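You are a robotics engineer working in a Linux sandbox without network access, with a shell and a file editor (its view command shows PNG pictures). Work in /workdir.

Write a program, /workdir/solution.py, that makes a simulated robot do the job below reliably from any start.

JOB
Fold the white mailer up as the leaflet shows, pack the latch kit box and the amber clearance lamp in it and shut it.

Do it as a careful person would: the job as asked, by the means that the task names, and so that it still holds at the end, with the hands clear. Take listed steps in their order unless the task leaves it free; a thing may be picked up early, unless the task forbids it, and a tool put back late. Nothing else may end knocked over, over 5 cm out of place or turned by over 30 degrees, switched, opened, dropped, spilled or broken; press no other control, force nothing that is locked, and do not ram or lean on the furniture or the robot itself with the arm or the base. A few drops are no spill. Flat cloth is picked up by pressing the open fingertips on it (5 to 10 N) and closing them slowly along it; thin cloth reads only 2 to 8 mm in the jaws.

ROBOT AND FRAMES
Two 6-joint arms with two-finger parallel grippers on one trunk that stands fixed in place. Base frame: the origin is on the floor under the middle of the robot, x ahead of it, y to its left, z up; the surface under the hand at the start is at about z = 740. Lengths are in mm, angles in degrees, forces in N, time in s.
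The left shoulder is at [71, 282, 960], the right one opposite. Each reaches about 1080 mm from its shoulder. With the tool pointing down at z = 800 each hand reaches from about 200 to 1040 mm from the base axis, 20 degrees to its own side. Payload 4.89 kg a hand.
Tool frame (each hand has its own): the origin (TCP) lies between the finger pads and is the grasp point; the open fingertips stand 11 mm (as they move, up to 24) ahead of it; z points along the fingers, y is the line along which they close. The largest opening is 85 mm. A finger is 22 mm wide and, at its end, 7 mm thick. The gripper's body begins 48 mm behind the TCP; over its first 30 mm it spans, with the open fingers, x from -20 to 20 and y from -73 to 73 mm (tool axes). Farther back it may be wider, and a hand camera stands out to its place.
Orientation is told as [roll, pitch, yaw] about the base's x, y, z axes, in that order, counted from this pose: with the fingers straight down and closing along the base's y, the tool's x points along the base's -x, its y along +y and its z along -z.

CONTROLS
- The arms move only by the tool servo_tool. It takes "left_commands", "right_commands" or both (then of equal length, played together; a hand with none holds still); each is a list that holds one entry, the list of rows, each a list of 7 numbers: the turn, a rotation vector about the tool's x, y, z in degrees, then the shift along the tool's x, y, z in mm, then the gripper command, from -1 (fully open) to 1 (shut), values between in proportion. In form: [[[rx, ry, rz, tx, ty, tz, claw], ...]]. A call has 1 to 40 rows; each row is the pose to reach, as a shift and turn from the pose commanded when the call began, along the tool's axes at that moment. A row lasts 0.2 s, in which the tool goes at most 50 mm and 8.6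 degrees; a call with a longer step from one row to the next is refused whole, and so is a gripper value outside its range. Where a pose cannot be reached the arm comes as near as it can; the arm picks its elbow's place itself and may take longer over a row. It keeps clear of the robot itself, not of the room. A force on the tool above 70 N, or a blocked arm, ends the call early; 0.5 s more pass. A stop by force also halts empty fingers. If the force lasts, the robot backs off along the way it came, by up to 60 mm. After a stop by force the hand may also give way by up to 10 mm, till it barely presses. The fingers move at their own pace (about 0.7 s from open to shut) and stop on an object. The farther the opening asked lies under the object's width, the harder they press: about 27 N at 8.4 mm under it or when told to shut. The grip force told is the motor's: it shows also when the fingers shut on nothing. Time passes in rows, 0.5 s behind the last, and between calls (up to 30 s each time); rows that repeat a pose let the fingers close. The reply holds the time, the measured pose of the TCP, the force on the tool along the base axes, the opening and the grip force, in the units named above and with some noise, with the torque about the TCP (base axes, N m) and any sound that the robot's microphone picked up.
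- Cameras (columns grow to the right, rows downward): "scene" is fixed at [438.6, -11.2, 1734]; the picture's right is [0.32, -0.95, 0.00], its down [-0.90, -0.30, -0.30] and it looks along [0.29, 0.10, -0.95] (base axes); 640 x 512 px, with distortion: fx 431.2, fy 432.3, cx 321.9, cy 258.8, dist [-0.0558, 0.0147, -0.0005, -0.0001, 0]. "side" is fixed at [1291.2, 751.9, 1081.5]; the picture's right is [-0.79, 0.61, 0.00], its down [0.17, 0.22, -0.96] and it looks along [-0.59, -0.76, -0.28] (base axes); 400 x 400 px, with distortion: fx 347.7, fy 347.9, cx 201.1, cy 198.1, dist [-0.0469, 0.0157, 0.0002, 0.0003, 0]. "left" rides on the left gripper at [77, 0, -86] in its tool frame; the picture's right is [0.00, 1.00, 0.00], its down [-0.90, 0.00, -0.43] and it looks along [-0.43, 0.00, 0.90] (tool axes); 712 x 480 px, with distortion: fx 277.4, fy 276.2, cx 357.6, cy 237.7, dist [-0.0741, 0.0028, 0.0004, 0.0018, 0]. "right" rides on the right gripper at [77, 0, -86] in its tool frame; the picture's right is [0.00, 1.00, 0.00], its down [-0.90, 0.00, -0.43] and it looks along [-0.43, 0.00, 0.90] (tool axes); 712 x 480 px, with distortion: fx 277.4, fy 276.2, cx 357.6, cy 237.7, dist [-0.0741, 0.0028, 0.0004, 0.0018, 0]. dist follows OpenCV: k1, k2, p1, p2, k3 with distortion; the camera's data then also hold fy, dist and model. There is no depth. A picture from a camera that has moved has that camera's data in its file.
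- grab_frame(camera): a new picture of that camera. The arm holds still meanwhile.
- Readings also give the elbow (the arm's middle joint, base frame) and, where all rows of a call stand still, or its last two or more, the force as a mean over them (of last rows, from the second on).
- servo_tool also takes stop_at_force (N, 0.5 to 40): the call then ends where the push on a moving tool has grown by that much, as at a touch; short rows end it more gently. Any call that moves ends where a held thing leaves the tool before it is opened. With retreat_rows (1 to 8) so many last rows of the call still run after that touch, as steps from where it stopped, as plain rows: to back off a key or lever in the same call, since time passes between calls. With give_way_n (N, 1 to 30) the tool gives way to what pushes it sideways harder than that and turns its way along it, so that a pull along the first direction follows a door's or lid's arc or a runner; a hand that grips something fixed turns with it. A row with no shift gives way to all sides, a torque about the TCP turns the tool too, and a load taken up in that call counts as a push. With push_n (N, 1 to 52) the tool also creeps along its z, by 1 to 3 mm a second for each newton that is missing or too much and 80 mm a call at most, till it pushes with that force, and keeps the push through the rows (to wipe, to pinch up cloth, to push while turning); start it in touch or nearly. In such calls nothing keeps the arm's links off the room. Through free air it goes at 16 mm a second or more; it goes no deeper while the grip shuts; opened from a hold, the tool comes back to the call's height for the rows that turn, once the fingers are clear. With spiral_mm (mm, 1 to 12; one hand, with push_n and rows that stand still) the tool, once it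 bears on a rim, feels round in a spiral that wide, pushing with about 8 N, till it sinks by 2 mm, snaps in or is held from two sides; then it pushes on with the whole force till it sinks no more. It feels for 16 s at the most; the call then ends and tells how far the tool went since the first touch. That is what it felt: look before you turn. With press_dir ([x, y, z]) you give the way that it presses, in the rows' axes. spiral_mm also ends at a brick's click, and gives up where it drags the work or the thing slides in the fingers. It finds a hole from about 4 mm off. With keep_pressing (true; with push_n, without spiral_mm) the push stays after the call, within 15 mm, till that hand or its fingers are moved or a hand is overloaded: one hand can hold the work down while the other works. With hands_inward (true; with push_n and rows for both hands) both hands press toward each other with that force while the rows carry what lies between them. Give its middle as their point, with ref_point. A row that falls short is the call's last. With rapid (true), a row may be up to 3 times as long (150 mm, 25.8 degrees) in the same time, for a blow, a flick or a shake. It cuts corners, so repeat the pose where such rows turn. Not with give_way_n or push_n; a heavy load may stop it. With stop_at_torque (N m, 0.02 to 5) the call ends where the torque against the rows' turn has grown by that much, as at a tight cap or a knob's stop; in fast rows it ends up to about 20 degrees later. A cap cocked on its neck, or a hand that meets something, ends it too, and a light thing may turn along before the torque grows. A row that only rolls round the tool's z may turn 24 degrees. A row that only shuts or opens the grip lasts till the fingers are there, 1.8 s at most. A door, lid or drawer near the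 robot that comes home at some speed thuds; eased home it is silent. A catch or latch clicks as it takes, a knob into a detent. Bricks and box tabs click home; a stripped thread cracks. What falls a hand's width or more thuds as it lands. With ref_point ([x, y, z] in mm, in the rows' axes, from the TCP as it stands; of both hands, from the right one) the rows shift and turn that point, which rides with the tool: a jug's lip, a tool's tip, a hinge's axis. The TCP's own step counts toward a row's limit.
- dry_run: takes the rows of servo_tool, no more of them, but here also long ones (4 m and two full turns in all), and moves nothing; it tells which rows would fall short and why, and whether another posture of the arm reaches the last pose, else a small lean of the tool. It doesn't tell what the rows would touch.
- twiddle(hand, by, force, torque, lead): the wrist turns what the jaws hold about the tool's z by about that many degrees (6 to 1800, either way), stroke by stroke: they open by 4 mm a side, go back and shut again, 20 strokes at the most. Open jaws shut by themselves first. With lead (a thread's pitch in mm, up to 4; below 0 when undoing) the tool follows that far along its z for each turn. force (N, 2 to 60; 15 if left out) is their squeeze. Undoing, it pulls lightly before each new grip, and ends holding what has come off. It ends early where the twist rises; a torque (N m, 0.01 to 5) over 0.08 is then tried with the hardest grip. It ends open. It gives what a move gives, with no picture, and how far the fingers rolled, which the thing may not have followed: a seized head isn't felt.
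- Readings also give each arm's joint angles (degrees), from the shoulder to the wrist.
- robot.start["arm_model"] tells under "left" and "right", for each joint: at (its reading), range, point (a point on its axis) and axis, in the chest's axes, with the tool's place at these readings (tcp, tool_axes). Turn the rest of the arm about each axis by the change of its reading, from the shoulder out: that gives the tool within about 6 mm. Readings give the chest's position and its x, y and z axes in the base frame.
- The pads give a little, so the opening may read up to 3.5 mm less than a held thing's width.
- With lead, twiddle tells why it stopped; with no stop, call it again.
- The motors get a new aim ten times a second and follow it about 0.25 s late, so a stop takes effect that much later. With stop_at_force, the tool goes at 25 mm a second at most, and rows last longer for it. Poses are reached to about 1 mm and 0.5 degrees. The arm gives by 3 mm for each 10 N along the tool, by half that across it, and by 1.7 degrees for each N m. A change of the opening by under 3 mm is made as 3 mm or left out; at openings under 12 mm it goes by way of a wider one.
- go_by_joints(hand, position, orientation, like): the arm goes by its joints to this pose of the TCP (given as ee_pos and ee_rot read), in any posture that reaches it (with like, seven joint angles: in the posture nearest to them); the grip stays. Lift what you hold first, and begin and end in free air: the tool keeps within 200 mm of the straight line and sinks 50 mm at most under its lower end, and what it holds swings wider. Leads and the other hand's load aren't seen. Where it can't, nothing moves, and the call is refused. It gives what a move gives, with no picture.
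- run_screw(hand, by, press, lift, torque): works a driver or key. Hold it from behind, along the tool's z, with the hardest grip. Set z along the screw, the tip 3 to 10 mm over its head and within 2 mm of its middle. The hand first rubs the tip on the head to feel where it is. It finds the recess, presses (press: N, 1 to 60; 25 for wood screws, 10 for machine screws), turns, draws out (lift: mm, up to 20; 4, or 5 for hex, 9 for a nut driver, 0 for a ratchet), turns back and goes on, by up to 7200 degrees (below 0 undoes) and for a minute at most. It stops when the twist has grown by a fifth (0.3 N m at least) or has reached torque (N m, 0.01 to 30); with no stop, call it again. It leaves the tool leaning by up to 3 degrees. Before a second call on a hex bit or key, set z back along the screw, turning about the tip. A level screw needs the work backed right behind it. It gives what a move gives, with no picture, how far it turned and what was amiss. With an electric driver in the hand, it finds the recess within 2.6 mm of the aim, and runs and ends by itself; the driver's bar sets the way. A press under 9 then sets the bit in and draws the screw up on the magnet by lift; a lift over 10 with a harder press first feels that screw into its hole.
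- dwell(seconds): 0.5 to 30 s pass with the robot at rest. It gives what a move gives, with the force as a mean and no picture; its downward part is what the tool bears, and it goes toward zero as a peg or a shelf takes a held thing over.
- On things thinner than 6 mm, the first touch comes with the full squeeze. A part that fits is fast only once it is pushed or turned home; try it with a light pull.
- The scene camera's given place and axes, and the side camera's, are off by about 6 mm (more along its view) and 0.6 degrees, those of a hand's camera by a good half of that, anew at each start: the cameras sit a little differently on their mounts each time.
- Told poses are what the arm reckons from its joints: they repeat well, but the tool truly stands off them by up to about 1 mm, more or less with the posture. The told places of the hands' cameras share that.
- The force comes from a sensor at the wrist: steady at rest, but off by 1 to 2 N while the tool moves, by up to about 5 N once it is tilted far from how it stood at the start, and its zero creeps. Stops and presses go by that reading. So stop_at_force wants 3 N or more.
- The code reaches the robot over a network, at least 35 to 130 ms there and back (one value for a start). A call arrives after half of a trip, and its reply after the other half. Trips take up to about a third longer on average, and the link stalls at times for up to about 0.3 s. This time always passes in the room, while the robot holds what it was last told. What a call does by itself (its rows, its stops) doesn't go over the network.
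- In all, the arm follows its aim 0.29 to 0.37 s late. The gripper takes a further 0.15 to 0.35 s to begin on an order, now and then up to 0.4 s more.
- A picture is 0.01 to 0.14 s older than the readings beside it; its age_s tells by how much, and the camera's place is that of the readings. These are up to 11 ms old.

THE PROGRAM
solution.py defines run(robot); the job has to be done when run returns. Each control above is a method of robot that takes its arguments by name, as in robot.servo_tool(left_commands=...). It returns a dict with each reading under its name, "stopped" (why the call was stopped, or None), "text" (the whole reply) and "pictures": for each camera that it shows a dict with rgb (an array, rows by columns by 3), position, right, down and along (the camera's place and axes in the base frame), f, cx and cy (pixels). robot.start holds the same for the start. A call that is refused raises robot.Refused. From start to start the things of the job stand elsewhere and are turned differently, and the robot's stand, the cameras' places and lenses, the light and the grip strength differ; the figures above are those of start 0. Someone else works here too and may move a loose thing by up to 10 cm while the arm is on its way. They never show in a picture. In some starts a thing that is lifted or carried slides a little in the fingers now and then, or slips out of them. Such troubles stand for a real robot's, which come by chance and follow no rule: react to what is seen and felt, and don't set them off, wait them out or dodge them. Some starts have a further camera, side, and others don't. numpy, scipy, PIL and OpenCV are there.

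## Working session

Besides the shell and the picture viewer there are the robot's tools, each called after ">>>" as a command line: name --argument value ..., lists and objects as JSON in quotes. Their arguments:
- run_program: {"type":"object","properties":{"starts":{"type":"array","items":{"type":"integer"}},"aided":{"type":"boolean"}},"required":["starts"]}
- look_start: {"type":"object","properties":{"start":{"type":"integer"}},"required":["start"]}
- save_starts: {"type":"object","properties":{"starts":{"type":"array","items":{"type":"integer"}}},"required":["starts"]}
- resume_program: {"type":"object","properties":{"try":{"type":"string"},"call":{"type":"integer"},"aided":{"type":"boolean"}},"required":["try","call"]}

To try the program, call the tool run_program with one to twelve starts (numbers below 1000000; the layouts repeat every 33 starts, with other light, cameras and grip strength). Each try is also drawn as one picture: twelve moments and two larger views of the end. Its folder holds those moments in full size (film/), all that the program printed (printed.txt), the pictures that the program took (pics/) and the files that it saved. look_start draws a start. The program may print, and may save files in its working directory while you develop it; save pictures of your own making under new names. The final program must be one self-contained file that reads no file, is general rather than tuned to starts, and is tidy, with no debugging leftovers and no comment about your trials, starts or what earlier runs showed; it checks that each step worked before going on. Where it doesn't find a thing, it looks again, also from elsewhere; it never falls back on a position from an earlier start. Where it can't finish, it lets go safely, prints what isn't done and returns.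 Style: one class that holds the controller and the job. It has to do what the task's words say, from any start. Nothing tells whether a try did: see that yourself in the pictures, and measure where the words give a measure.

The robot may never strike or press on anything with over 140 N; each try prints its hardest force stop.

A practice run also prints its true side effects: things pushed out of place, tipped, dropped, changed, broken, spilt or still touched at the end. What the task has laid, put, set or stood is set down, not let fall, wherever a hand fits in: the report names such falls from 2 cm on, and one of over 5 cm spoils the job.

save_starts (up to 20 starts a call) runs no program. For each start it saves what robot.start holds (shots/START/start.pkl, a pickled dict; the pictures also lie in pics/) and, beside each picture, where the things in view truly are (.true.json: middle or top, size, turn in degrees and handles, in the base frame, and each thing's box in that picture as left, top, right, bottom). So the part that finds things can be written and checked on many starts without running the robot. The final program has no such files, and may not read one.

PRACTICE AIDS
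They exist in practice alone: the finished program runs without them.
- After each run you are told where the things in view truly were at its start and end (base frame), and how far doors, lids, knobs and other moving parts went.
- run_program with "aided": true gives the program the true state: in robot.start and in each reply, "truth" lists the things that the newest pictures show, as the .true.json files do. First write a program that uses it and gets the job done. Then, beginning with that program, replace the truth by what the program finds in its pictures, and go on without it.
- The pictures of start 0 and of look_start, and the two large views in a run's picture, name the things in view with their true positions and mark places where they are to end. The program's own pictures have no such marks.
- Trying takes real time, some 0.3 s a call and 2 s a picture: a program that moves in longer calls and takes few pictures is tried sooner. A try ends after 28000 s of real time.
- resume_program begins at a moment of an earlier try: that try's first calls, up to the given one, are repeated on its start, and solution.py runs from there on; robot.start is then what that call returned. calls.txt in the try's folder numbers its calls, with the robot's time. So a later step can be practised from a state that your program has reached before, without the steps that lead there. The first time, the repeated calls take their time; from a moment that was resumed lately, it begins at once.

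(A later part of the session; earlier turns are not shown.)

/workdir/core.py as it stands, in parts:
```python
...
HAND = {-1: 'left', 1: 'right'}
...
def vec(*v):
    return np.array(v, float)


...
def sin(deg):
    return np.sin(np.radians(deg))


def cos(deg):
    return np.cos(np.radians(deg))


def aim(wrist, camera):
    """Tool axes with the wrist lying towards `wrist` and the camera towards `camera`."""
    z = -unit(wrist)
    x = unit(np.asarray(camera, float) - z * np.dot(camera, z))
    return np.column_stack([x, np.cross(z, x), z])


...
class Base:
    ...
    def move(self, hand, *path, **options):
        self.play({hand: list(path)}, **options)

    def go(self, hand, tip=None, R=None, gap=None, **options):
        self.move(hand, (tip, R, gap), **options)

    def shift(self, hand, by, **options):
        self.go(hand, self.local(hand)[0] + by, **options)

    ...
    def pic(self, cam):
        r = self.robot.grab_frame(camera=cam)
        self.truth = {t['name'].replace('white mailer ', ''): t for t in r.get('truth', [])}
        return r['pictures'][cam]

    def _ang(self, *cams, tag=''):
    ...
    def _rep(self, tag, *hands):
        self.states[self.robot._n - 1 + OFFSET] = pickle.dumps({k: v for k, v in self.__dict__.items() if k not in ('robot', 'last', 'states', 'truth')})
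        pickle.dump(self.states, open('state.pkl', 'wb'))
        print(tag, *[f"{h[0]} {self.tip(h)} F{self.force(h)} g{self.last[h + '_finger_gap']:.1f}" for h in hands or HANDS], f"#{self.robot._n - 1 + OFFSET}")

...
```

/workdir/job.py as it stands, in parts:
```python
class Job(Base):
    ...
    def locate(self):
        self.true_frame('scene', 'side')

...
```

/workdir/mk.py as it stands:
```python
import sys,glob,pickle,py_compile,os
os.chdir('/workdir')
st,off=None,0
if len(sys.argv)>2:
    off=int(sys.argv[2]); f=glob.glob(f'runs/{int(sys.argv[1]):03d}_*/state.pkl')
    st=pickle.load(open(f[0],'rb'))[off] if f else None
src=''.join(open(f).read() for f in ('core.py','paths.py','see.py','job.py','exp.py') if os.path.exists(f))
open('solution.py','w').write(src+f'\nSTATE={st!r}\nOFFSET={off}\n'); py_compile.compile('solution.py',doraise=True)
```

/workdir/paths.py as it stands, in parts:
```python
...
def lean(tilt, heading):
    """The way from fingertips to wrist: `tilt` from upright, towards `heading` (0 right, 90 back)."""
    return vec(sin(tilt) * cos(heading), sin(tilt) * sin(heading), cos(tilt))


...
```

```bash
cd /workdir && cat fake.py model.py geo.py mont.py
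```

```text
"""Dry check of the job's paths: python3 fake.py 'code using s' [x y yaw]"""
import sys, model as M, numpy as np
from scipy.spatial import cKDTree
from kin import ARM, S as START
src=''.join(open(f).read() for f in ('core.py','paths.py','see.py','job.py') if __import__('os').path.exists(f))
STATE=None; exec(src)
C=[float(v) for v in sys.argv[2:5]] or [680,20,-95]
class FR:
    start=START; Refused=ValueError
    def dwell(s,**k): return {}
class Fake(Job):
    def __init__(s):
        Job.__init__(s,FR()); s.set_frame(*C); s.pan={}; s.ign=set(); s.tag=None; s.q={h:ARM[h].q0.copy() for h in HANDS}; s.reset(); s.robot.servo_tool=s.servo; s.n=0; s.quiet=False
    def reset(s): s.w={}; s.Q={h:[] for h in HANDS}; s.call=0
    def flush(s):
        if s.tag and not s.quiet:
            print(s.tag+':',' '.join(f'{k}:{d:.0f}@{i}' for k,(d,i) in s.w.items()))
            for h,Q in s.Q.items():
                if Q:
                    Q=np.array(Q)
                    if np.abs(Q[:,5]).max()>150 or Q[:,2].min()<25 or np.abs(Q[:,4]).min()<15 or '-v' in sys.argv: print('     ',h,Q.min(0).round(),Q.max(0).round())
        s.reset()
    def _now(s,tag,ign='',**a): s.flush(); s.tag=tag; s.ign=set(ign.split()); s.pan.update(a)
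    def _ang(s,*a,**k): pass
    _rep=locate=true_frame=_ang
    def note(s): pass
    def measured(s,h): return s.cmd[h] if hasattr(s,'cmd') else Job.measured(s,h)
    def press(s,h,n,way=-Z,**k): s.shift(h,way*(1 if way[2] else 5.5)); return n
    def low_(s,k,d,lim):
        if d<lim and d<s.w.get(k,(999,))[0]: s.w[k]=(d,f'{s.call}.{s.row}')
    def servo(s,**k):
        s.call+=1; now={h:(*s.cmd[h],s.gap[h]) for h in HANDS}; rows={h:k[h+'_commands'][0] for h in HANDS if h+'_commands' in k}
        N=len(list(rows.values())[0]); s.n+=N+3
        for i in range(N):
            s.row=i
            for h in rows:
                r=rows[h][i]; p0,R0=s.sent[h]; now[h]=(p0+R0@r[3:6],R0@Rot.from_rotvec(r[:3],degrees=True).as_matrix(),(1-r[6])*42.5)
                s.q[h],e=ARM[h].ik(*now[h][:2],s.q[h]); s.Q[h].append(s.q[h]); s.low_(h[0]+'.REACH',-e,-1)
            if s.quiet or (i and all(rows[h][i]==rows[h][i-1] for h in rows)): continue
            G={}
            for h in HANDS:
                p,R,g=now[h]; tip=s.axes.T@(p+R[:,2]*ahead(g)-s.origin); R=s.axes.T@R
                G[h]=np.vstack(list(M.grip(g).values()))[::4]@R.T+tip
                if h in rows:
                    for (a,b),d in M.clear(tip,R,g,s.pan,8).items():
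                        if b not in s.ign and not (a=='pad' and b in('table','base')): s.low_(f'{h[0]}.{a}-{b}',d,8)
                    cp=M.caps(h,s.q[h]); s.low_(h[0]+'.armlow',min(min(a[2],b[2])-r-740 for a,b,r in cp[1:4]),40)
            s.low_('GRIPPERS',cKDTree(G['left']).query(G['right'],distance_upper_bound=30)[0].min(),25)
            s.low_('ARMS',min(M.segd(a,b,c,d)-r-r2 for a,b,r in M.caps('left',s.q['left']) for c,d,r2 in M.caps('right',s.q['right'])),35)
        return {**START,'stopped':None,'text':''}
s=Fake(); _p=print
exec(sys.argv[1]); s.flush(); print('seconds',s.n*.2)
import numpy as np, cv2
from core import *
from kin import ARM
T=1.4
def sym(pts): return pts+[(-x,y) for x,y in pts[::-1]]
PAN={'base':(None,None,None,sym([(93.4,-54),(93.4,54)])),
 'front':('base',(0,-54),(-1,0),sym([(90,-117.5),(90,-54)])),
 'back':('base',(0,54),(1,0),sym([(90,54),(90,117)])),
 'lid':('back',(0,117),(1,0),sym([(83,117),(83,221.5)])),
 'flap':('lid',(0,221.5),(1,0),sym([(78,221.5),(78,262),(72,274),(60,280)]))}
for s,n in ((1,'r'),(-1,'l')):
    for k,par,px,pts in (('fe','front',90,[(90,-115),(117,-114),(140.5,-100),(140.5,-58),(90,-58)]),('be','back',90,[(90,115),(117,114),(140.5,100),(140.5,58),(90,58)]),
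        ('out','base',93.4,[(93.4,-56),(156.3,-56),(156.3,56),(93.4,56)]),('top',n+'out',156.3,[(156.3,-52),(163.2,-52),(163.2,52),(156.3,52)]),
        ('in',n+'top',163.2,[(163.2,-52),(225,-48.5),(228.5,-39),(228.5,39),(225,48.5),(163.2,52)]),('wing','lid',82,[(82,120),(100,124),(118,137),(138,164),(138,197),(82,216)])):
        PAN[n+k]=(par,(s*px,0),(0,-s),[(s*x,y) for x,y in pts])
def poses(ang):
    P={}
    for n,(par,pv,ax,_) in PAN.items():
        if par is None: P[n]=(np.eye(3),vec(0,0,T)); continue
        R,t=P[par]; Q=rot((*ax,0),ang.get(n,0)); pv=vec(*pv,0); P[n]=(R@Q,t+R@(pv-Q@pv))
    return P
def box(lo,hi,d=3.5):
    g=[np.linspace(a,b,max(2,int((b-a)/d)+1)) for a,b in zip(lo,hi)]; G=np.stack(np.meshgrid(*g),-1).reshape(-1,3)
    return G[((G==lo)|(G==hi)).any(1)]
def bar(a,b,r,x):
    a=vec(*a);b=vec(*b);L=np.linalg.norm(b-a);u=(b-a)/L;n=vec(-u[1],u[0]); B=box((-x,-r*.7,-r),(x,L+r*.7,r))
    return np.c_[B[:,0],a+B[:,1:2]*u+B[:,2:3]*n]
_c={}
def grip(gap):
    """points in tool axes, origin at fingertip centre"""
    gap=round(gap)
    if gap in _c: return _c[gap]
    g=gap/2; a=ahead(gap); th=np.radians(46*(1-gap/85))
    drv=(30.6+31.5*np.cos(th)+6.1*np.sin(th),-83.5+31.5*np.sin(th)-6.1*np.cos(th)-a)
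    pad=np.vstack([box((-11,g,-37.5),(11,g+6.5,0)),box((-11,g+6.5,-38),(11,g+12.5,-6.5))])
    link=np.vstack([bar((g+7,-44),(g+26,-48),6,14),bar((g+26,-48),drv,6,14),bar(drv,(30.6,-83.5-a),6,10),bar((g+7,-44),(12.7,-77-a),6,20)])
    m=vec(1,-1,1)
    cyl=np.array([(38*cos(t),38*sin(t),z-a) for t in range(0,360,10) for z in range(-290,-97,6)])
    body=np.vstack([box((-20,-40,-100-a),(20,40,-66-a),5),cyl])
    cam=np.vstack([box((-13,-16,-24),(13,16,0))@rot(Y,-25.5).T+vec(77,0,-86-a),np.array([(x,y,-122+(x-38)*.45-a+dz) for x in range(38,76,4) for y in(-7,7) for dz in (-5,5)])])
    _c[gap]={'pad':np.vstack([pad,pad*m]),'link':np.vstack([link,link*m]),'body':body,'cam':cam,'block':box((-72,-24,-134-a),(-35,24,-80-a),5)}
    return _c[gap]
def pdist(poly,Q):
    poly=np.array(poly,float); A=poly; B=np.roll(poly,-1,0); E=B-A
    D=Q[:,None,:2]-A; t=np.clip((D*E).sum(-1)/(E*E).sum(-1),0,1); d=np.linalg.norm(D-t[...,None]*E,axis=-1).min(1)
    cr=E[:,0]*D[...,1]-E[:,1]*D[...,0]; d[(cr>=0).all(1)|(cr<=0).all(1)]=0
    return np.hypot(d,np.maximum(np.abs(Q[:,2])-T,0))
def clear(tip,R,gap,ang,lim=10):
    out={}; P=poses(ang)
    for part,G in grip(gap).items():
        W=G@R.T+tip
        if W[:,2].min()<lim: out[part,'table']=W[:,2].min()
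        for n,(Rp,t) in P.items():
            Q=(W-t)@Rp; Q=Q[np.abs(Q[:,2])<lim+T]
            if len(Q):
                d=pdist(PAN[n][3],Q).min()
                if d<lim: out[part,n]=d
    return out
def world(tip,R,gap,c=(680,20),yaw=-95):
    M=rot(Z,yaw); R=M@R; return vec(*c,740)+M@tip-R[:,2]*ahead(gap),R
def segd(a,b,c,d):
    s=np.linspace(0,1,14)[:,None]; return np.linalg.norm((a+(b-a)*s)[:,None]-(c+(d-c)*s),axis=-1).min()
def caps(h,q):
    p,R,P,A=ARM[h].fk(q); w=p-R[:,2]*242; ax=A[1]*(1 if h=='left' else -1)
    return [(P[1],P[2]-ax*131,58),(P[2],P[3],48),(P[3]+ax*45,P[4],48),(P[4]-unit(w-P[4])*45,w,48),(w-R[:,2]*45,p-R[:,2]*120,44)]
def check(name,h,path,other=None,cs=((710,-10),(634,66)),lim=8,yaw=-95):
    """path: list of (tip,R,gap,ang)"""
    worst={}
    for i,(tip,R,gap,ang) in enumerate(path):
        for k,d in clear(np.array(tip,float),R,gap,ang,lim).items():
            if d<worst.get(k,(99,))[0]: worst[k]=(d,i)
    print(name,' '.join(f'{a}-{b}:{d:.0f}@{i}' for (a,b),(d,i) in worst.items()))
    for c in cs:
        q=None;Q=[];E=[];D=[999,999]
        if other: qo,eo=ARM[HANDS[h=='left']].ik(*world(*other[:3],c,yaw)); Go=np.vstack(list(grip(other[2]).values()))[::5]@other[1].T+other[0]
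        for tip,R,gap,ang in path:
            q,e=ARM[h].ik(*world(np.array(tip,float),R,gap,c,yaw),q); Q.append(q);E.append(e)
            if other:
                D[0]=min(D[0],min(segd(a,b,c_,d)-r-r2 for a,b,r in caps(h,q) for c_,d,r2 in caps(HANDS[h=='left'],qo)))
                from scipy.spatial import cKDTree
                D[1]=min(D[1],cKDTree(Go).query(np.vstack(list(grip(gap).values()))[::5]@R.T+tip)[0].min())
        Q=np.array(Q); low=min(min(a[2],b[2])-r-740 for q in Q for a,b,r in caps(h,q)[1:4])
        print('    ',c,f'err {max(E):.0f} q',Q.min(0).round(),Q.max(0).round(),f'low {low:.0f}',(f'arms {D[0]:.0f} grippers {D[1]:.0f} othererr {eo:.0f}' if other else ''))
import numpy as np, cv2, pickle, json, glob
def cam_of(p):
    K=np.array([[p['f'],0,p['cx']],[0,p.get('fy',p['f']),p['cy']],[0,0,1.]])
    R=np.array([p['right'],p['down'],p['along']],float)
    return K,np.array(p.get('dist',[0]*5),float),R,np.array(p['position'],float)
def back(p,uv,z):
    K,d,R,c=cam_of(p)
    n=cv2.undistortPoints(np.array(uv,float).reshape(-1,1,2),K,d).reshape(-1,2)
    r=np.c_[n,np.ones(len(n))]@R
    return c+r*((z-c[2])/r[:,2])[:,None]
def proj(p,P):
    K,d,R,c=cam_of(p)
    q=(np.array(P,float).reshape(-1,3)-c)@R.T
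    return cv2.projectPoints(q,np.zeros(3),np.zeros(3),K,d)[0].reshape(-1,2)
def start(i): return pickle.load(open(f'/workdir/shots/{i}/start.pkl','rb'))
def truth(i):
    T={}
    for f in glob.glob(f'/workdir/shots/{i}/pics/*.true.json'):
        for t in json.load(open(f))['things']: T[t['name']]=t
    return T
def load(path):
    p=json.load(open(path[:-4]+'.json')); p['rgb']=cv2.imread(path)[:,:,::-1]; return p
def ortho(p,c,yaw,z,box,s=3):
    x=np.arange(box[0],box[1],1/s); y=np.arange(box[3],box[2],-1/s)
    X,Y=np.meshgrid(x,y); a=np.radians(yaw)
    P=np.stack([c[0]+X*np.cos(a)-Y*np.sin(a),c[1]+X*np.sin(a)+Y*np.cos(a),X*0+z],-1)
    K,d,R,cc=cam_of(p); q=(P-cc)@R.T; n=q[...,:2]/q[...,2:]
    r2=(n**2).sum(-1); f=1+d[0]*r2+d[1]*r2**2
    u=n[...,0]*f+2*d[2]*n[...,0]*n[...,1]+d[3]*(r2+2*n[...,0]**2); v=n[...,1]*f+d[2]*(r2+2*n[...,1]**2)+2*d[3]*n[...,0]*n[...,1]
    return cv2.remap(np.ascontiguousarray(p['rgb'][:,:,::-1]),(u*K[0,0]+K[0,2]).astype('f4'),(v*K[1,1]+K[1,2]).astype('f4'),cv2.INTER_CUBIC)
import sys,cv2,numpy as np,glob
# mont.py run out cols scale pattern-or-names
run=glob.glob(f'/workdir/runs/{int(sys.argv[1]):03d}_*')[0]; cols=int(sys.argv[2]); sc=float(sys.argv[3])
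fs=sorted(glob.glob(run+'/pics/*.png')); fs=[f for f in fs if '/000_' not in f]
sel=sys.argv[4] if len(sys.argv)>4 else ':'
if sel=='film': fs=sorted(glob.glob(run+'/film/*.png'))
elif ':' in sel: fs=eval(f'fs[{sel}]')
else: fs=[fs[int(k)] for k in sel.split(',')]
ims=[]
for f in fs:
    im=cv2.imread(f)
    if 'side' in f: im=cv2.resize(im[110:330,40:366],(712,480),interpolation=cv2.INTER_CUBIC)
    if 'scene' in f and len(sys.argv)>5:
        x,y=map(int,sys.argv[5].split(',')); im=cv2.resize(im[y-100:y+100,x-148:x+148],(712,480),interpolation=cv2.INTER_CUBIC)
    c=np.zeros((480,712,3),'u1'); im=im[:480,:712]; c[:im.shape[0],:im.shape[1]]=im
    c=cv2.resize(c,None,fx=sc,fy=sc,interpolation=cv2.INTER_AREA); cv2.putText(c,f.split('/')[-1][:-4],(5,18),0,.6,(0,0,255),2); ims.append(c)
while len(ims)%cols: ims.append(ims[0]*0)
cv2.imwrite('/workdir/v/a.png',np.vstack([np.hstack(ims[i:i+cols]) for i in range(0,len(ims),cols)]))
```

```bash
cd /workdir && ls runs runs/035_start0 runs/035_start0/pics | tail -80; python3 mont.py 35 2 1 -4: ; tail -5 runs/035_start0/printed.txt; cat kin.py; tail -40 runs/010_start0/solution.py
```

```text
013_start0
014_start0
015_start0
016_start0
017_start0
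018_start0
019_start0
020_start0
021_start0
022_start0
023_start0
024_start0
025_start0
026_start0
027_start0
028_start0
029_start0
030_start0
031_start0
032_start0
033_start0
034_start0
035_start0

runs/035_start0:
calls.txt
film
film.png
pics
printed.txt
solution.py
state.pkl

runs/035_start0/pics:
312_scene.json
312_scene.png
313_side.json
313_side.png
315_scene.json
315_scene.png
316_side.json
316_side.png
317_scene.json
317_scene.png
318_side.json
318_side.png
321_scene.json
321_scene.png
323_scene.json
323_scene.png
324_side.json
324_side.png
326_scene.json
326_scene.png
327_side.json
327_side.png
329_scene.json
329_scene.png
330_side.json
330_side.png
332_scene.json
332_scene.png
333_side.json
333_side.png
335_scene.json
335_scene.png
338_scene.json
338_scene.png
348_scene.json
348_scene.png
349_side.json
349_side.png
352_scene.json
352_scene.png
353_side.json
353_side.png
354_left.json
354_left.png
355_right.json
355_right.png
  ** heard: click, click
home r [ 84.9 -20.3  63.6] F[-1.1 -1.5 22.6] g0.0 #295
    LBear=90 LFear=90 LIwall=85 LLwing=1 LOwall=90 LWtop=95 RBear=90 RFear=90 RIwall=86 ROwall=90 RWtop=95 (array([0.8, 0.9, 1. ]), -97.0, 0)
    Bwall=89 Fwall=89 LBear=90 LFear=90 LIwall=85 LLwing=1 LOwall=90 LWtop=95 lid=-4 RBear=90 RFear=90 RIwall=86 ROwall=90 RWtop=94 (array([ 1.9, -0. ,  2. ]), -96.0, 0)
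end l [-78.  -11.1  98.6] F[-0.4 -1.4 -0.8] g0.0 r [ 86.4 -20.9 100.4] F[-0.1 -0.6  0.5] g0.0 #303
import numpy as np, pickle
from scipy.spatial.transform import Rotation as Rot
from base import rot, unit, frame, R0
S=pickle.load(open('/workdir/shots/0/start.pkl','rb'))
def rod(a,t):
    K=np.array([[0,-a[2],a[1]],[a[2],0,-a[0]],[-a[1],a[0],0]]); return np.eye(3)+np.sin(t)*K+(1-np.cos(t))*K@K
class Arm:
    def __init__(s,h):
        m=S['arm_model'][h]; k=[0,1,3,4,5,6]; c=np.array(S['chest position'])
        s.q0=np.array(m['at'])[k]; s.rng=np.array(m['range'])[k]; s.pt=np.array(m['point'])[k]+c; s.ax=np.array([unit(m['axis'][i]) for i in k])
        s.tcp=np.array(m['tcp'])+c; s.R=np.array(m['tool_axes']).T
    def fk(s,q):
        R=np.eye(3); t=np.zeros(3); P=[];A=[]
        for i in range(6):
            P.append(R@s.pt[i]+t); A.append(R@s.ax[i])
            Ri=rod(s.ax[i],np.radians(q[i]-s.q0[i])); t=R@(s.pt[i]-Ri@s.pt[i])+t; R=R@Ri
        return R@s.tcp+t,R@s.R,np.array(P),np.array(A)
    def ik(s,p,R,q=None):
        q=s.q0.copy() if q is None else np.array(q,float)
        for it in range(60):
            p1,R1,P,A=s.fk(q)
            e=np.r_[(p-p1)/200,Rot.from_matrix(R@R1.T).as_rotvec()]
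            if np.linalg.norm(e)<1e-3: break
            J=np.vstack([np.cross(A,p1-P).T/200,A.T])
            d=J.T@np.linalg.solve(J@J.T+1e-3*np.eye(6),e); d*=min(1,0.3/np.abs(d).max())
            q=np.clip(q+np.degrees(d),s.rng[:,0],s.rng[:,1])
        return q,np.linalg.norm(e)*200
ARM={h:Arm(h) for h in ('left','right')}
if __name__=='__main__':
    np.set_printoptions(precision=1,suppress=True)
    print(ARM['left'].fk([17.7,81.5,1.2,62.3,91.7,-2.3])[0], ARM['right'].fk([17.7, 65.4, 14.2, 89.6, 112.4, 64.9])[0])
    for h in ARM:
      for tilt in (-30,0,20,40):
        out=[]
        for y in (-200,-100,0,100,200,300):
            best=0
            for x in range(500,1150,10):
                d=unit([x-60,y-(420 if h=='left' else -420),0]); z=d*np.sin(np.radians(tilt))+[0,0,-np.cos(np.radians(tilt))]
                R=frame(z,np.cross([0,0,1],d)); q,e=ARM[h].ik(np.array([x,y,742])-z*24,R)
                if e<1 and q[2]>12: best=x
            out.append(best)
        print(h,tilt,out)
            if flat(sd + ' outer wall'): piv[sd + ' wall top'] = (k * 156.3, 0); piv[sd + ' inner wall'] = (k * 163.2, 0)
            if flat('front wall'): piv[sd + ' front ear'] = (k * 89.8, -86.2)
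            if flat('back wall'):
                piv[sd + ' back ear'] = (k * 89.8, 86.3); piv['lid'] = (0, 116.9)
                if flat('lid'): piv[sd + ' lid wing'] = (k * 81.7, 168.1); piv['tuck flap'] = (0, 221.4)
        for n, p in piv.items():
            if n in T: A.append(p); B.append(T[n]['pivot'][:2])
        A, B = np.array(A) @ [1, 1j], np.array(B) @ [1, 1j]
        r = np.sum((B - B.mean()) * np.conj(A - A.mean())); r /= abs(r); c = B.mean() - r * A.mean()
        self.set_frame(c.real, c.imag, np.degrees(np.angle(r)))
        print('   frame', self.origin[:2], f'{np.degrees(np.angle(r)):.1f}', len(A))
def run(robot):
    s = Base(robot)
    s.set_frame(728, 112, -115.3)
    V = aim(Z, -Y)
    T = {k: mirror(k, (150,0,7), aim((sin(15),0,cos(15)), -Y)) for k in (-1,1)}
    s.play({HAND[k]: [(T[k][0]+Z*80, T[k][1], 0), T[k]] for k in T})
    for h in HANDS: s.press(h, 8)
    start = {h: s.local(h) for h in HANDS}
    goal = s.axes.T @ vec(700-728, 50-112, 0)
    s.play({h: [(goal*k + rot(Z, 20.3*k) @ p, rot(Z, 20.3*k) @ R) for k in np.linspace(0,1,16)] for h,(p,R) in start.items()}, hold=2); s.rep('dragged')
    s.play({h: [(s.local(h)[0]+Z*80,)] for h in HANDS})
    s.true_frame()
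    s.go('right', vec(200,0,100), V)
    H = aim((-sin(35),0,cos(35)), -Y)
    s.go('left', vec(-30,170,60), H, 0); s.go('left', vec(-30,170,9)); print(s.press('left', 30)); s.rep('held')
    s.move('right', (vec(160,180,60),), (vec(148,180,1),)); s.press('right', 3); z0 = s.tip('right')[2]+0.3; s.rep('table', 'right')
    s.go('right', vec(148,180,z0), hold=1); print(s.press('right', 7, -X)); s.rep('edge', 'right')
    x0 = s.local('right')[0][0]
    s.move('right', *[(vec(x0-0.06*a-56*(1-cos(a)), 180, z0+56*sin(a)),) for a in range(4,49,4)], hold=2); s.rep('arc', 'right'); s.ang()
    s.shift('right', X*30); s.ang()
    def pose(b, r=42):
        t = np.interp(b, [90,150], [51,0]); R = aim((sin(t),0,cos(t)), -Y)
        return vec(82+r*cos(b)+5*sin(b), 180, 1.4+max(5.6, r*sin(b)-5*cos(b))), R
    P = lambda a,b: [pose(k) for k in np.linspace(a,b,2+int(abs(a-b)/12))]
    s.move('right', (vec(165,180,30), pose(15)[1]), (vec(160,180,7),)); s.move('right', *P(10,40), step=10)
    for a,wait in ((100,0),(120,0),(140,0),(140,25),(150,0),(160,0),(170,0),(180,0),(180,20)):
        s.move('right', *P(40,a), hold=3); s.ang(tag=f'fold {a} {s.force("right")}')
        if wait: s.last=robot.dwell(seconds=wait); s.rep('waited', 'right')
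        s.move('right', *P(a,40), hold=3); s.ang()
```

View /workdir/v/a.png

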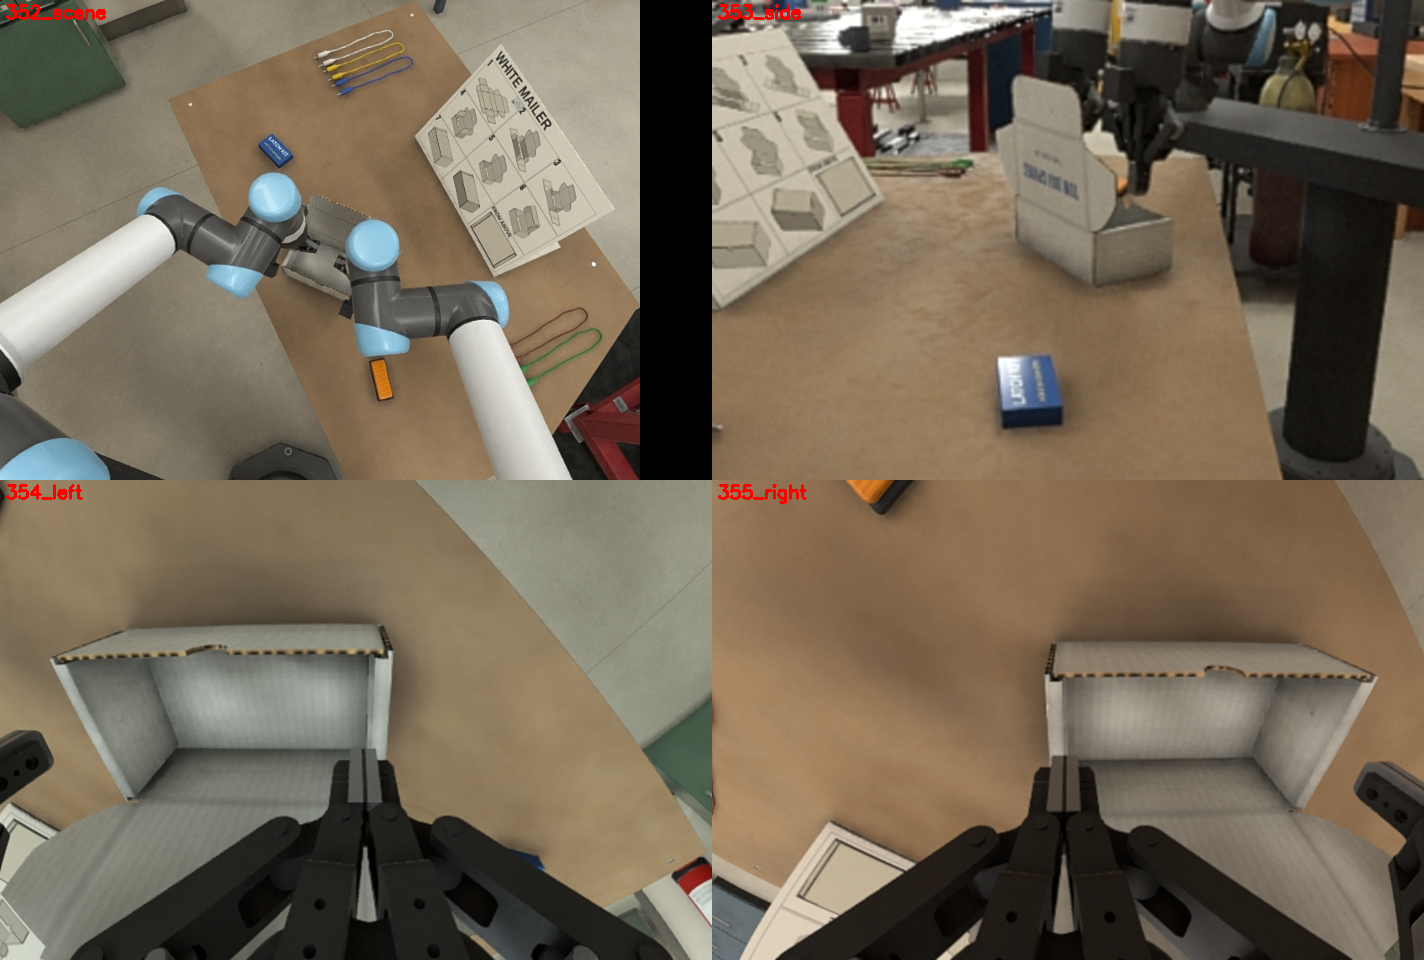

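View /workdir/start0/pics/000_scene.png

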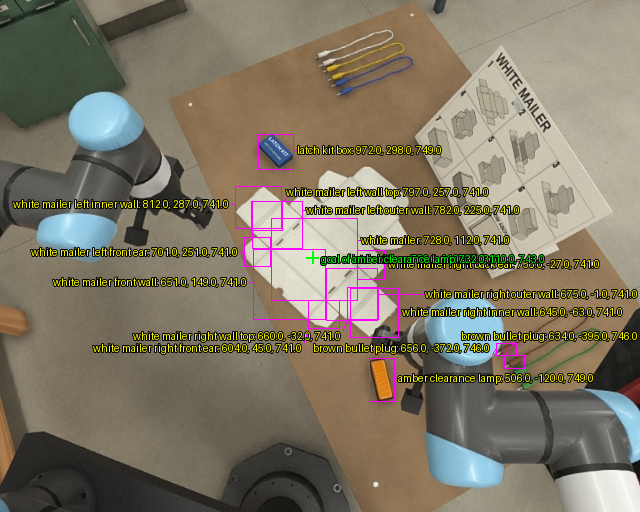

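```bash
cd /workdir && cat >> job.py <<'EOF'

    def find(self, item):
        T = {}
        for cam in ('scene', 'side'):
            self.pic(cam); T.update(self.truth)
        t = T[item]
        print('   ', t)
        return self.axes.T @ (vec(*t['centre'][:2], 740) - self.origin), self.axes.T @ vec(cos(t['yaw']), sin(t['yaw']), 0)

    def pick(self, side, item, width):
        hand = HAND[side]
        centre, along = self.find(item)
        base = self.axes.T @ (vec(60, -420 * side, 740) - self.origin)
        along *= np.sign(along @ (base - centre))
        R = aim(Z * cos(20) + along * sin(20), along)
        self.move(hand, (vec(270 * side, -40, 140),), (centre + 120 * Z, R, 85))
        self.pic(hand)
        self.move(hand, (centre + 40 * Z,), (centre + 8 * Z, R, width + 16))
        self.pic(hand)
        self.go(hand, gap=width - 12, hold=4)
        self.gap[hand] = width - 12
        self._rep('grip', hand)
        self.shift(hand, 120 * Z)
        self.pic(hand)

    def place(self, side, x, width):
        hand = HAND[side]
        R = aim(lean(20, -90), -Y)
        self.move(hand, (vec(270 * side, -40, 140), R), (vec(x, -25, 110),), (vec(x, 2, 85),), hold=2)
        self.pic(hand)
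        self.move(hand, (vec(x, 2, 25),), step=15)
        self.go(hand, vec(x, 4, 6), stop_at_force=5)
        self._rep('down', hand)
        self.go(hand, gap=width + 7, hold=3)
        self.move(hand, (vec(x, 0, 40),), (vec(x, -20, 110),))
        self.pic(hand)
EOF
cat > exp.py <<'EOF'


def run(robot):
    s = Job(robot)
    s.locate()
    s.go('right', vec(270, -40, 140))
    r = robot.dry_run(left_commands=[[[0,0,0,-100,0,0,0],[0,0,0,-800,0,0,0]]])
    print({k: v for k, v in r.items() if k != 'pictures'})
    s.pick(-1, 'latch kit box', 48)
    s.place(-1, -18, 48)
    s.move('left', (vec(22, -5, 80), aim(lean(20, -90), -Y), 0), (vec(22, 4, 10),), (vec(-8, 4, 10),), (vec(0, 4, 10),), (vec(0, -20, 110),))
    s.pic('left')
    s.go('left', vec(-270, -40, 140))
    s._rep('kit')
    s.pick(1, 'amber clearance lamp', 36)
    s.place(1, 24, 36)
    s.go('right', vec(270, -40, 140))
    s._ang('scene', 'side'); s._rep('end')
EOF
python3 mk.py 35 303
```

```text
(no output)
```

>>> resume_program --try "035_start0" --call 303 --aided true

```text
start 0: the program ran to its end; ended at 553 s after 42 calls; force stops 0; side effects: none; picture: runs/036_start0/film.png
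truly, at the start (base frame, mm): white mailer middle [728.0, 112.0, 741.0], turned -115.0 degrees; latch kit box middle [972.0, 298.0, 749.0], turned -121.0 degrees; white mailer inside top [732.0, 110.0, 743.0], turned -115.0 degrees; amber clearance lamp middle [506.0, -120.0, 749.0], turned -150.0 degrees; white mailer right inner wall middle [645.0, -63.0, 741.0], turned to 0.0 degrees (shut 90.0, open 0.0); white mailer left front ear middle [701.0, 251.0, 741.0], turned to -0.0 degrees (shut 90.0, open 0.0); white mailer right wall top middle [660.0, -32.0, 741.0], turned to 0.0 degrees (shut 90.0, open 0.0); white mailer right outer wall middle [675.0, -1.0, 741.0], turned to -0.0 degrees (shut 90.0, open 0.0); white mailer right front ear middle [604.0, 45.0, 741.0], turned to -0.0 degrees (shut 90.0, open 0.0); white mailer left wall top middle [797.0, 257.0, 741.0], turned to 0.0 degrees (shut 90.0, open 0.0); white mailer left inner wall middle [812.0, 287.0, 741.0], turned to 0.0 degrees (shut 90.0, open 0.0); white mailer left outer wall middle [782.0, 225.0, 741.0], turned to -0.0 degrees (shut 90.0, open 0.0); white mailer front wall middle [651.0, 149.0, 741.0], turned to 0.0 degrees (shut 90.0, open 0.0); white mailer right back ear middle [756.0, -27.0, 741.0], turned to 0.0 degrees (shut 90.0, open 0.0); brown bullet plug middle [656.0, -372.0, 746.0], turned 45.0 degrees; brown bullet plug middle [634.0, -395.0, 746.0], turned 45.0 degrees
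truly, at the end (base frame, mm): white mailer middle [713.0, 67.0, 741.0], turned -97.0 degrees; latch kit box middle [723.0, 103.0, 752.0], turned 167.0 degrees; white mailer inside top [717.0, 67.0, 743.0], turned -97.0 degrees; amber clearance lamp middle [713.0, 42.0, 752.0], turned 173.0 degrees; white mailer left lid wing middle [783.0, 165.0, 857.0], turned to 1.2 degrees (shut 90.0, open 0.0); white mailer right lid wing middle [759.0, -44.0, 857.0], turned to 1.0 degrees (shut 90.0, open 0.0); white mailer left wall top middle [723.0, 157.0, 804.0], turned to 93.7 degrees (shut 90.0, open 0.0); white mailer right wall top middle [702.0, -23.0, 804.0], turned to 93.8 degrees (shut 90.0, open 0.0); white mailer left outer wall middle [723.0, 160.0, 773.0], turned to 89.6 degrees (shut 90.0, open 0.0); white mailer right outer wall middle [702.0, -26.0, 773.0], turned to 89.6 degrees (shut 90.0, open 0.0); white mailer left inner wall middle [723.0, 153.0, 773.0], turned to 85.6 degrees (shut 90.0, open 0.0); white mailer right inner wall middle [703.0, -19.0, 773.0], turned to 85.6 degrees (shut 90.0, open 0.0); white mailer left back ear middle [753.0, 153.0, 772.0], turned to 89.5 degrees (shut 90.0, open 0.0); brown bullet plug middle [656.0, -372.0, 746.0], turned 45.0 degrees; brown bullet plug middle [634.0, -395.0, 746.0], turned 45.0 degrees; green bullet plug middle [617.0, -411.0, 746.0], turned 45.0 degrees
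truly, parts that move: white mailer right inner wall turns from 90 (shut) to 0 (open) degrees: 0 at the start, 0 to 105.8 on the way, 85.6 at the end; white mailer left front ear turns from 90 (shut) to 0 (open) degrees: -0 at the start, -0 to 90 on the way, 89.5 at the end; white mailer right wall top turns from 90 (shut) to 0 (open) degrees: 0 at the start, 0 to 98.3 on the way, 93.8 at the end; white mailer right outer wall turns from 90 (shut) to 0 (open) degrees: -0 at the start, -0.6 to 90.4 on the way, 89.6 at the end; white mailer right front ear turns from 90 (shut) to 0 (open) degrees: -0 at the start, -0 to 90.1 on the way, 89.5 at the end; white mailer left wall top turns from 90 (shut) to 0 (open) degrees: 0 at the start, 0 to 95.3 on the way, 93.7 at the end; white mailer left inner wall turns from 90 (shut) to 0 (open) degrees: 0 at the start, 0 to 85.6 on the way, 85.6 at the end; white mailer left outer wall turns from 90 (shut) to 0 (open) degrees: -0 at the start, -0 to 90.4 on the way, 89.6 at the end
-0.11, -0.99, 0.0], 'pivot': [767.0, 60.0, 804.0], 'now': -3.5, 'shut_open': [90.0, 0.0]}, {'name': 'white mailer front wall', 'centre': [658.0, 72.0, 773.0], 'moves': 'turns', 'axis': [0.11, 0.99, 0.0], 'pivot': [659.0, 72.0, 742.0], 'now': 89.2, 'shut_open': [90.0, 0.0]}, {'name': 'white mailer tuck flap', 'centre': [777.0, 59.0, 937.0], 'handles': [[779.0, 59.0, 957.0]], 'moves': 'turns', 'axis': [-0.11, -0.99, 0.0], 'pivot': [775.0, 59.0, 909.0], 'now': -0.0, 'shut_open': [90.0, 0.0]}, {'name': 'white mailer back wall', 'centre': [766.0, 60.0, 773.0], 'moves': 'turns', 'axis': [-0.11, -0.99, 0.0], 'pivot': [766.0, 60.0, 742.0], 'now': 89.1, 'shut_open': [90.0, 0.0]}, {'name': 'white mailer right wall top', 'centre': [702.0, -24.0, 804.0], 'moves': 'turns',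 'axis': [-0.99, 0.11, 0.0], 'pivot': [702.0, -27.0, 804.0], 'now': 93.8, 'shut_open': [90.0, 0.0]}, {'name': 'white mailer right inner wall', 'centre': [702.0, -20.0, 773.0], 'handles': [[703.0, -19.0, 750.0]], 'moves': 'turns', 'axis': [-0.99, 0.11, 0.0], 'pivot': [702.0, -20.0, 804.0], 'now': 85.6, 'shut_open': [90.0, 0.0]}, {'name': 'white mailer right front ear', 'centre': [672.0, -20.0, 772.0], 'handles': [[690.0, -22.0, 768.0]], 'moves': 'turns', 'axis': [-0.01, 0.0, 1.0], 'pivot': [648.0, -17.0, 774.0], 'now': 89.5, 'shut_open': [90.0, 0.0]}]}
    {'name': 'latch kit box', 'centre': [972.0, 298.0, 749.0], 'size': [85.0, 48.0, 18.0], 'yaw': -121.0, 'tilt': 0, 'foot_top_z': [740.0, 758.0]}
grip l [-259.5  232.2    8.1] F[-0.6 -1.2 -0.3] g47.9 #314
!! stopped in row 1 (left hand): the force on the tool changed by as much as was asked; the commanded pose now lies on the row's line, as far along as the tool got []
down l [-17.7   4.   10.7] F[-1.  -0.5 -0.1] g47.9 #320
kit l [-269.4  -41.5  140.7] F[-0.6 -1.7 -1.3] g0.0 r [269.8 -40.3 140.2] F[ 0.2 -0.3  0.6] g0.0 #326
    {'name': 'amber clearance lamp', 'centre': [506.0, -120.0, 749.0], 'size': [90.0, 36.0, 18.0], 'yaw': -150.0, 'tilt': 0, 'foot_top_z': [740.0, 758.0]}
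grip r [ 207.5 -184.7    7.9] F[0.9 0.3 1.3] g36.0 #333
!! stopped in row 1 (right hand): the force on the tool changed by as much as was asked; the commanded pose now lies on the row's line, as far along as the tool got []
down r [24.1  3.8 10.8] F[0.6 0.4 2.6] g36.0 #339
    LIwall=86 LLwing=1 LOwall=90 LWtop=94 RIwall=86 ROwall=90 RWtop=94 (array([-1.1,  0.6,  1. ]), -97.0, 0)
end l [-269.8  -40.3  140.2] F[-1.1 -1.5 -0.8] g0.0 r [269.4 -40.2 140.4] F[ 0.6 -0.1  1.4] g42.8 #345
```

```bash
cd /workdir && head -c 1500 runs/036_start0/printed.txt; echo; ls runs/036_start0/pics | grep png | tr '\n' ' '; python3 - <<'EOF'
import glob,subprocess
fs=[f for f in sorted(glob.glob('runs/036_start0/pics/*.png')) if '/000_' not in f]
idx=[str(i) for i,f in enumerate(fs) if 'left' in f or 'right' in f]+[str(len(fs)-2)]
subprocess.run(['python3','mont.py','36','3','0.8',','.join(idx)])
EOF
```

```text
   frame [712.3  66. ] -96.4 3
{'stopped': None, 'text': 'left hand would fall short: row 2 (row 2: joint 3 at its end (1 is at the shoulder); short by 561.0 mm and 0.0 degrees; no clear posture reaches the last pose from here)', 'left hand would fall short': 'row 2 (row 2: joint 3 at its end (1 is at the shoulder); short by 561.0 mm and 0.0 degrees; no clear posture reaches the last pose from here)', 'truth': [{'name': 'white mailer', 'centre': [712.0, 66.0, 742.0], 'size': [186.0, 108.0, 3.0], 'yaw': -96.0, 'tilt': 0, 'foot_top_z': [740.0, 743.0]}, {'name': 'latch kit box', 'centre': [972.0, 298.0, 749.0], 'size': [85.0, 48.0, 18.0], 'yaw': -121.0, 'tilt': 0, 'foot_top_z': [740.0, 758.0]}, {'name': 'white mailer inside', 'top': [716.0, 66.0, 743.0], 'size': [142.0, 81.0], 'yaw': -96.0}, {'name': 'amber clearance lamp', 'centre': [506.0, -120.0, 749.0], 'size': [90.0, 36.0, 18.0],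 'yaw': -150.0, 'tilt': 0, 'foot_top_z': [740.0, 758.0]}, {'name': 'white mailer left wall top', 'centre': [722.0, 156.0, 804.0], 'moves': 'turns', 'axis': [0.99, -0.11, 0.0], 'pivot': [723.0, 159.0, 805.0], 'now': 95.0, 'shut_open': [90.0, 0.0]}, {'name': 'white mailer left lid wing', 'centre': [782.0, 164.0, 857.0], 'handles': [[785.0, 187.0, 868.0]], 'moves': 'turns', 'axis': [0.08, -0.01, 1.0], 'pivot': [780.0, 141.0, 855.0], 'now': 1.2, 'shut_open': [90.0, 0.0]}, {'name': 'white mailer left inner wall', 'centre': [722.0, 152.0, 773.0], 'handles': [[722.0, 152.0, 750.0]], 'moves': 'turns', 'axis
359_right.png 360_scene.png 361_side.png 364_scene.png 365_side.png 367_left.png 369_left.png 372_left.png 374_left.png 379_left.png 381_left.png 384_scene.png 385_side.png 387_right.png 389_right.png 392_right.png 394_right.png 399_right.png 401_scene.png 402_side.png 
```

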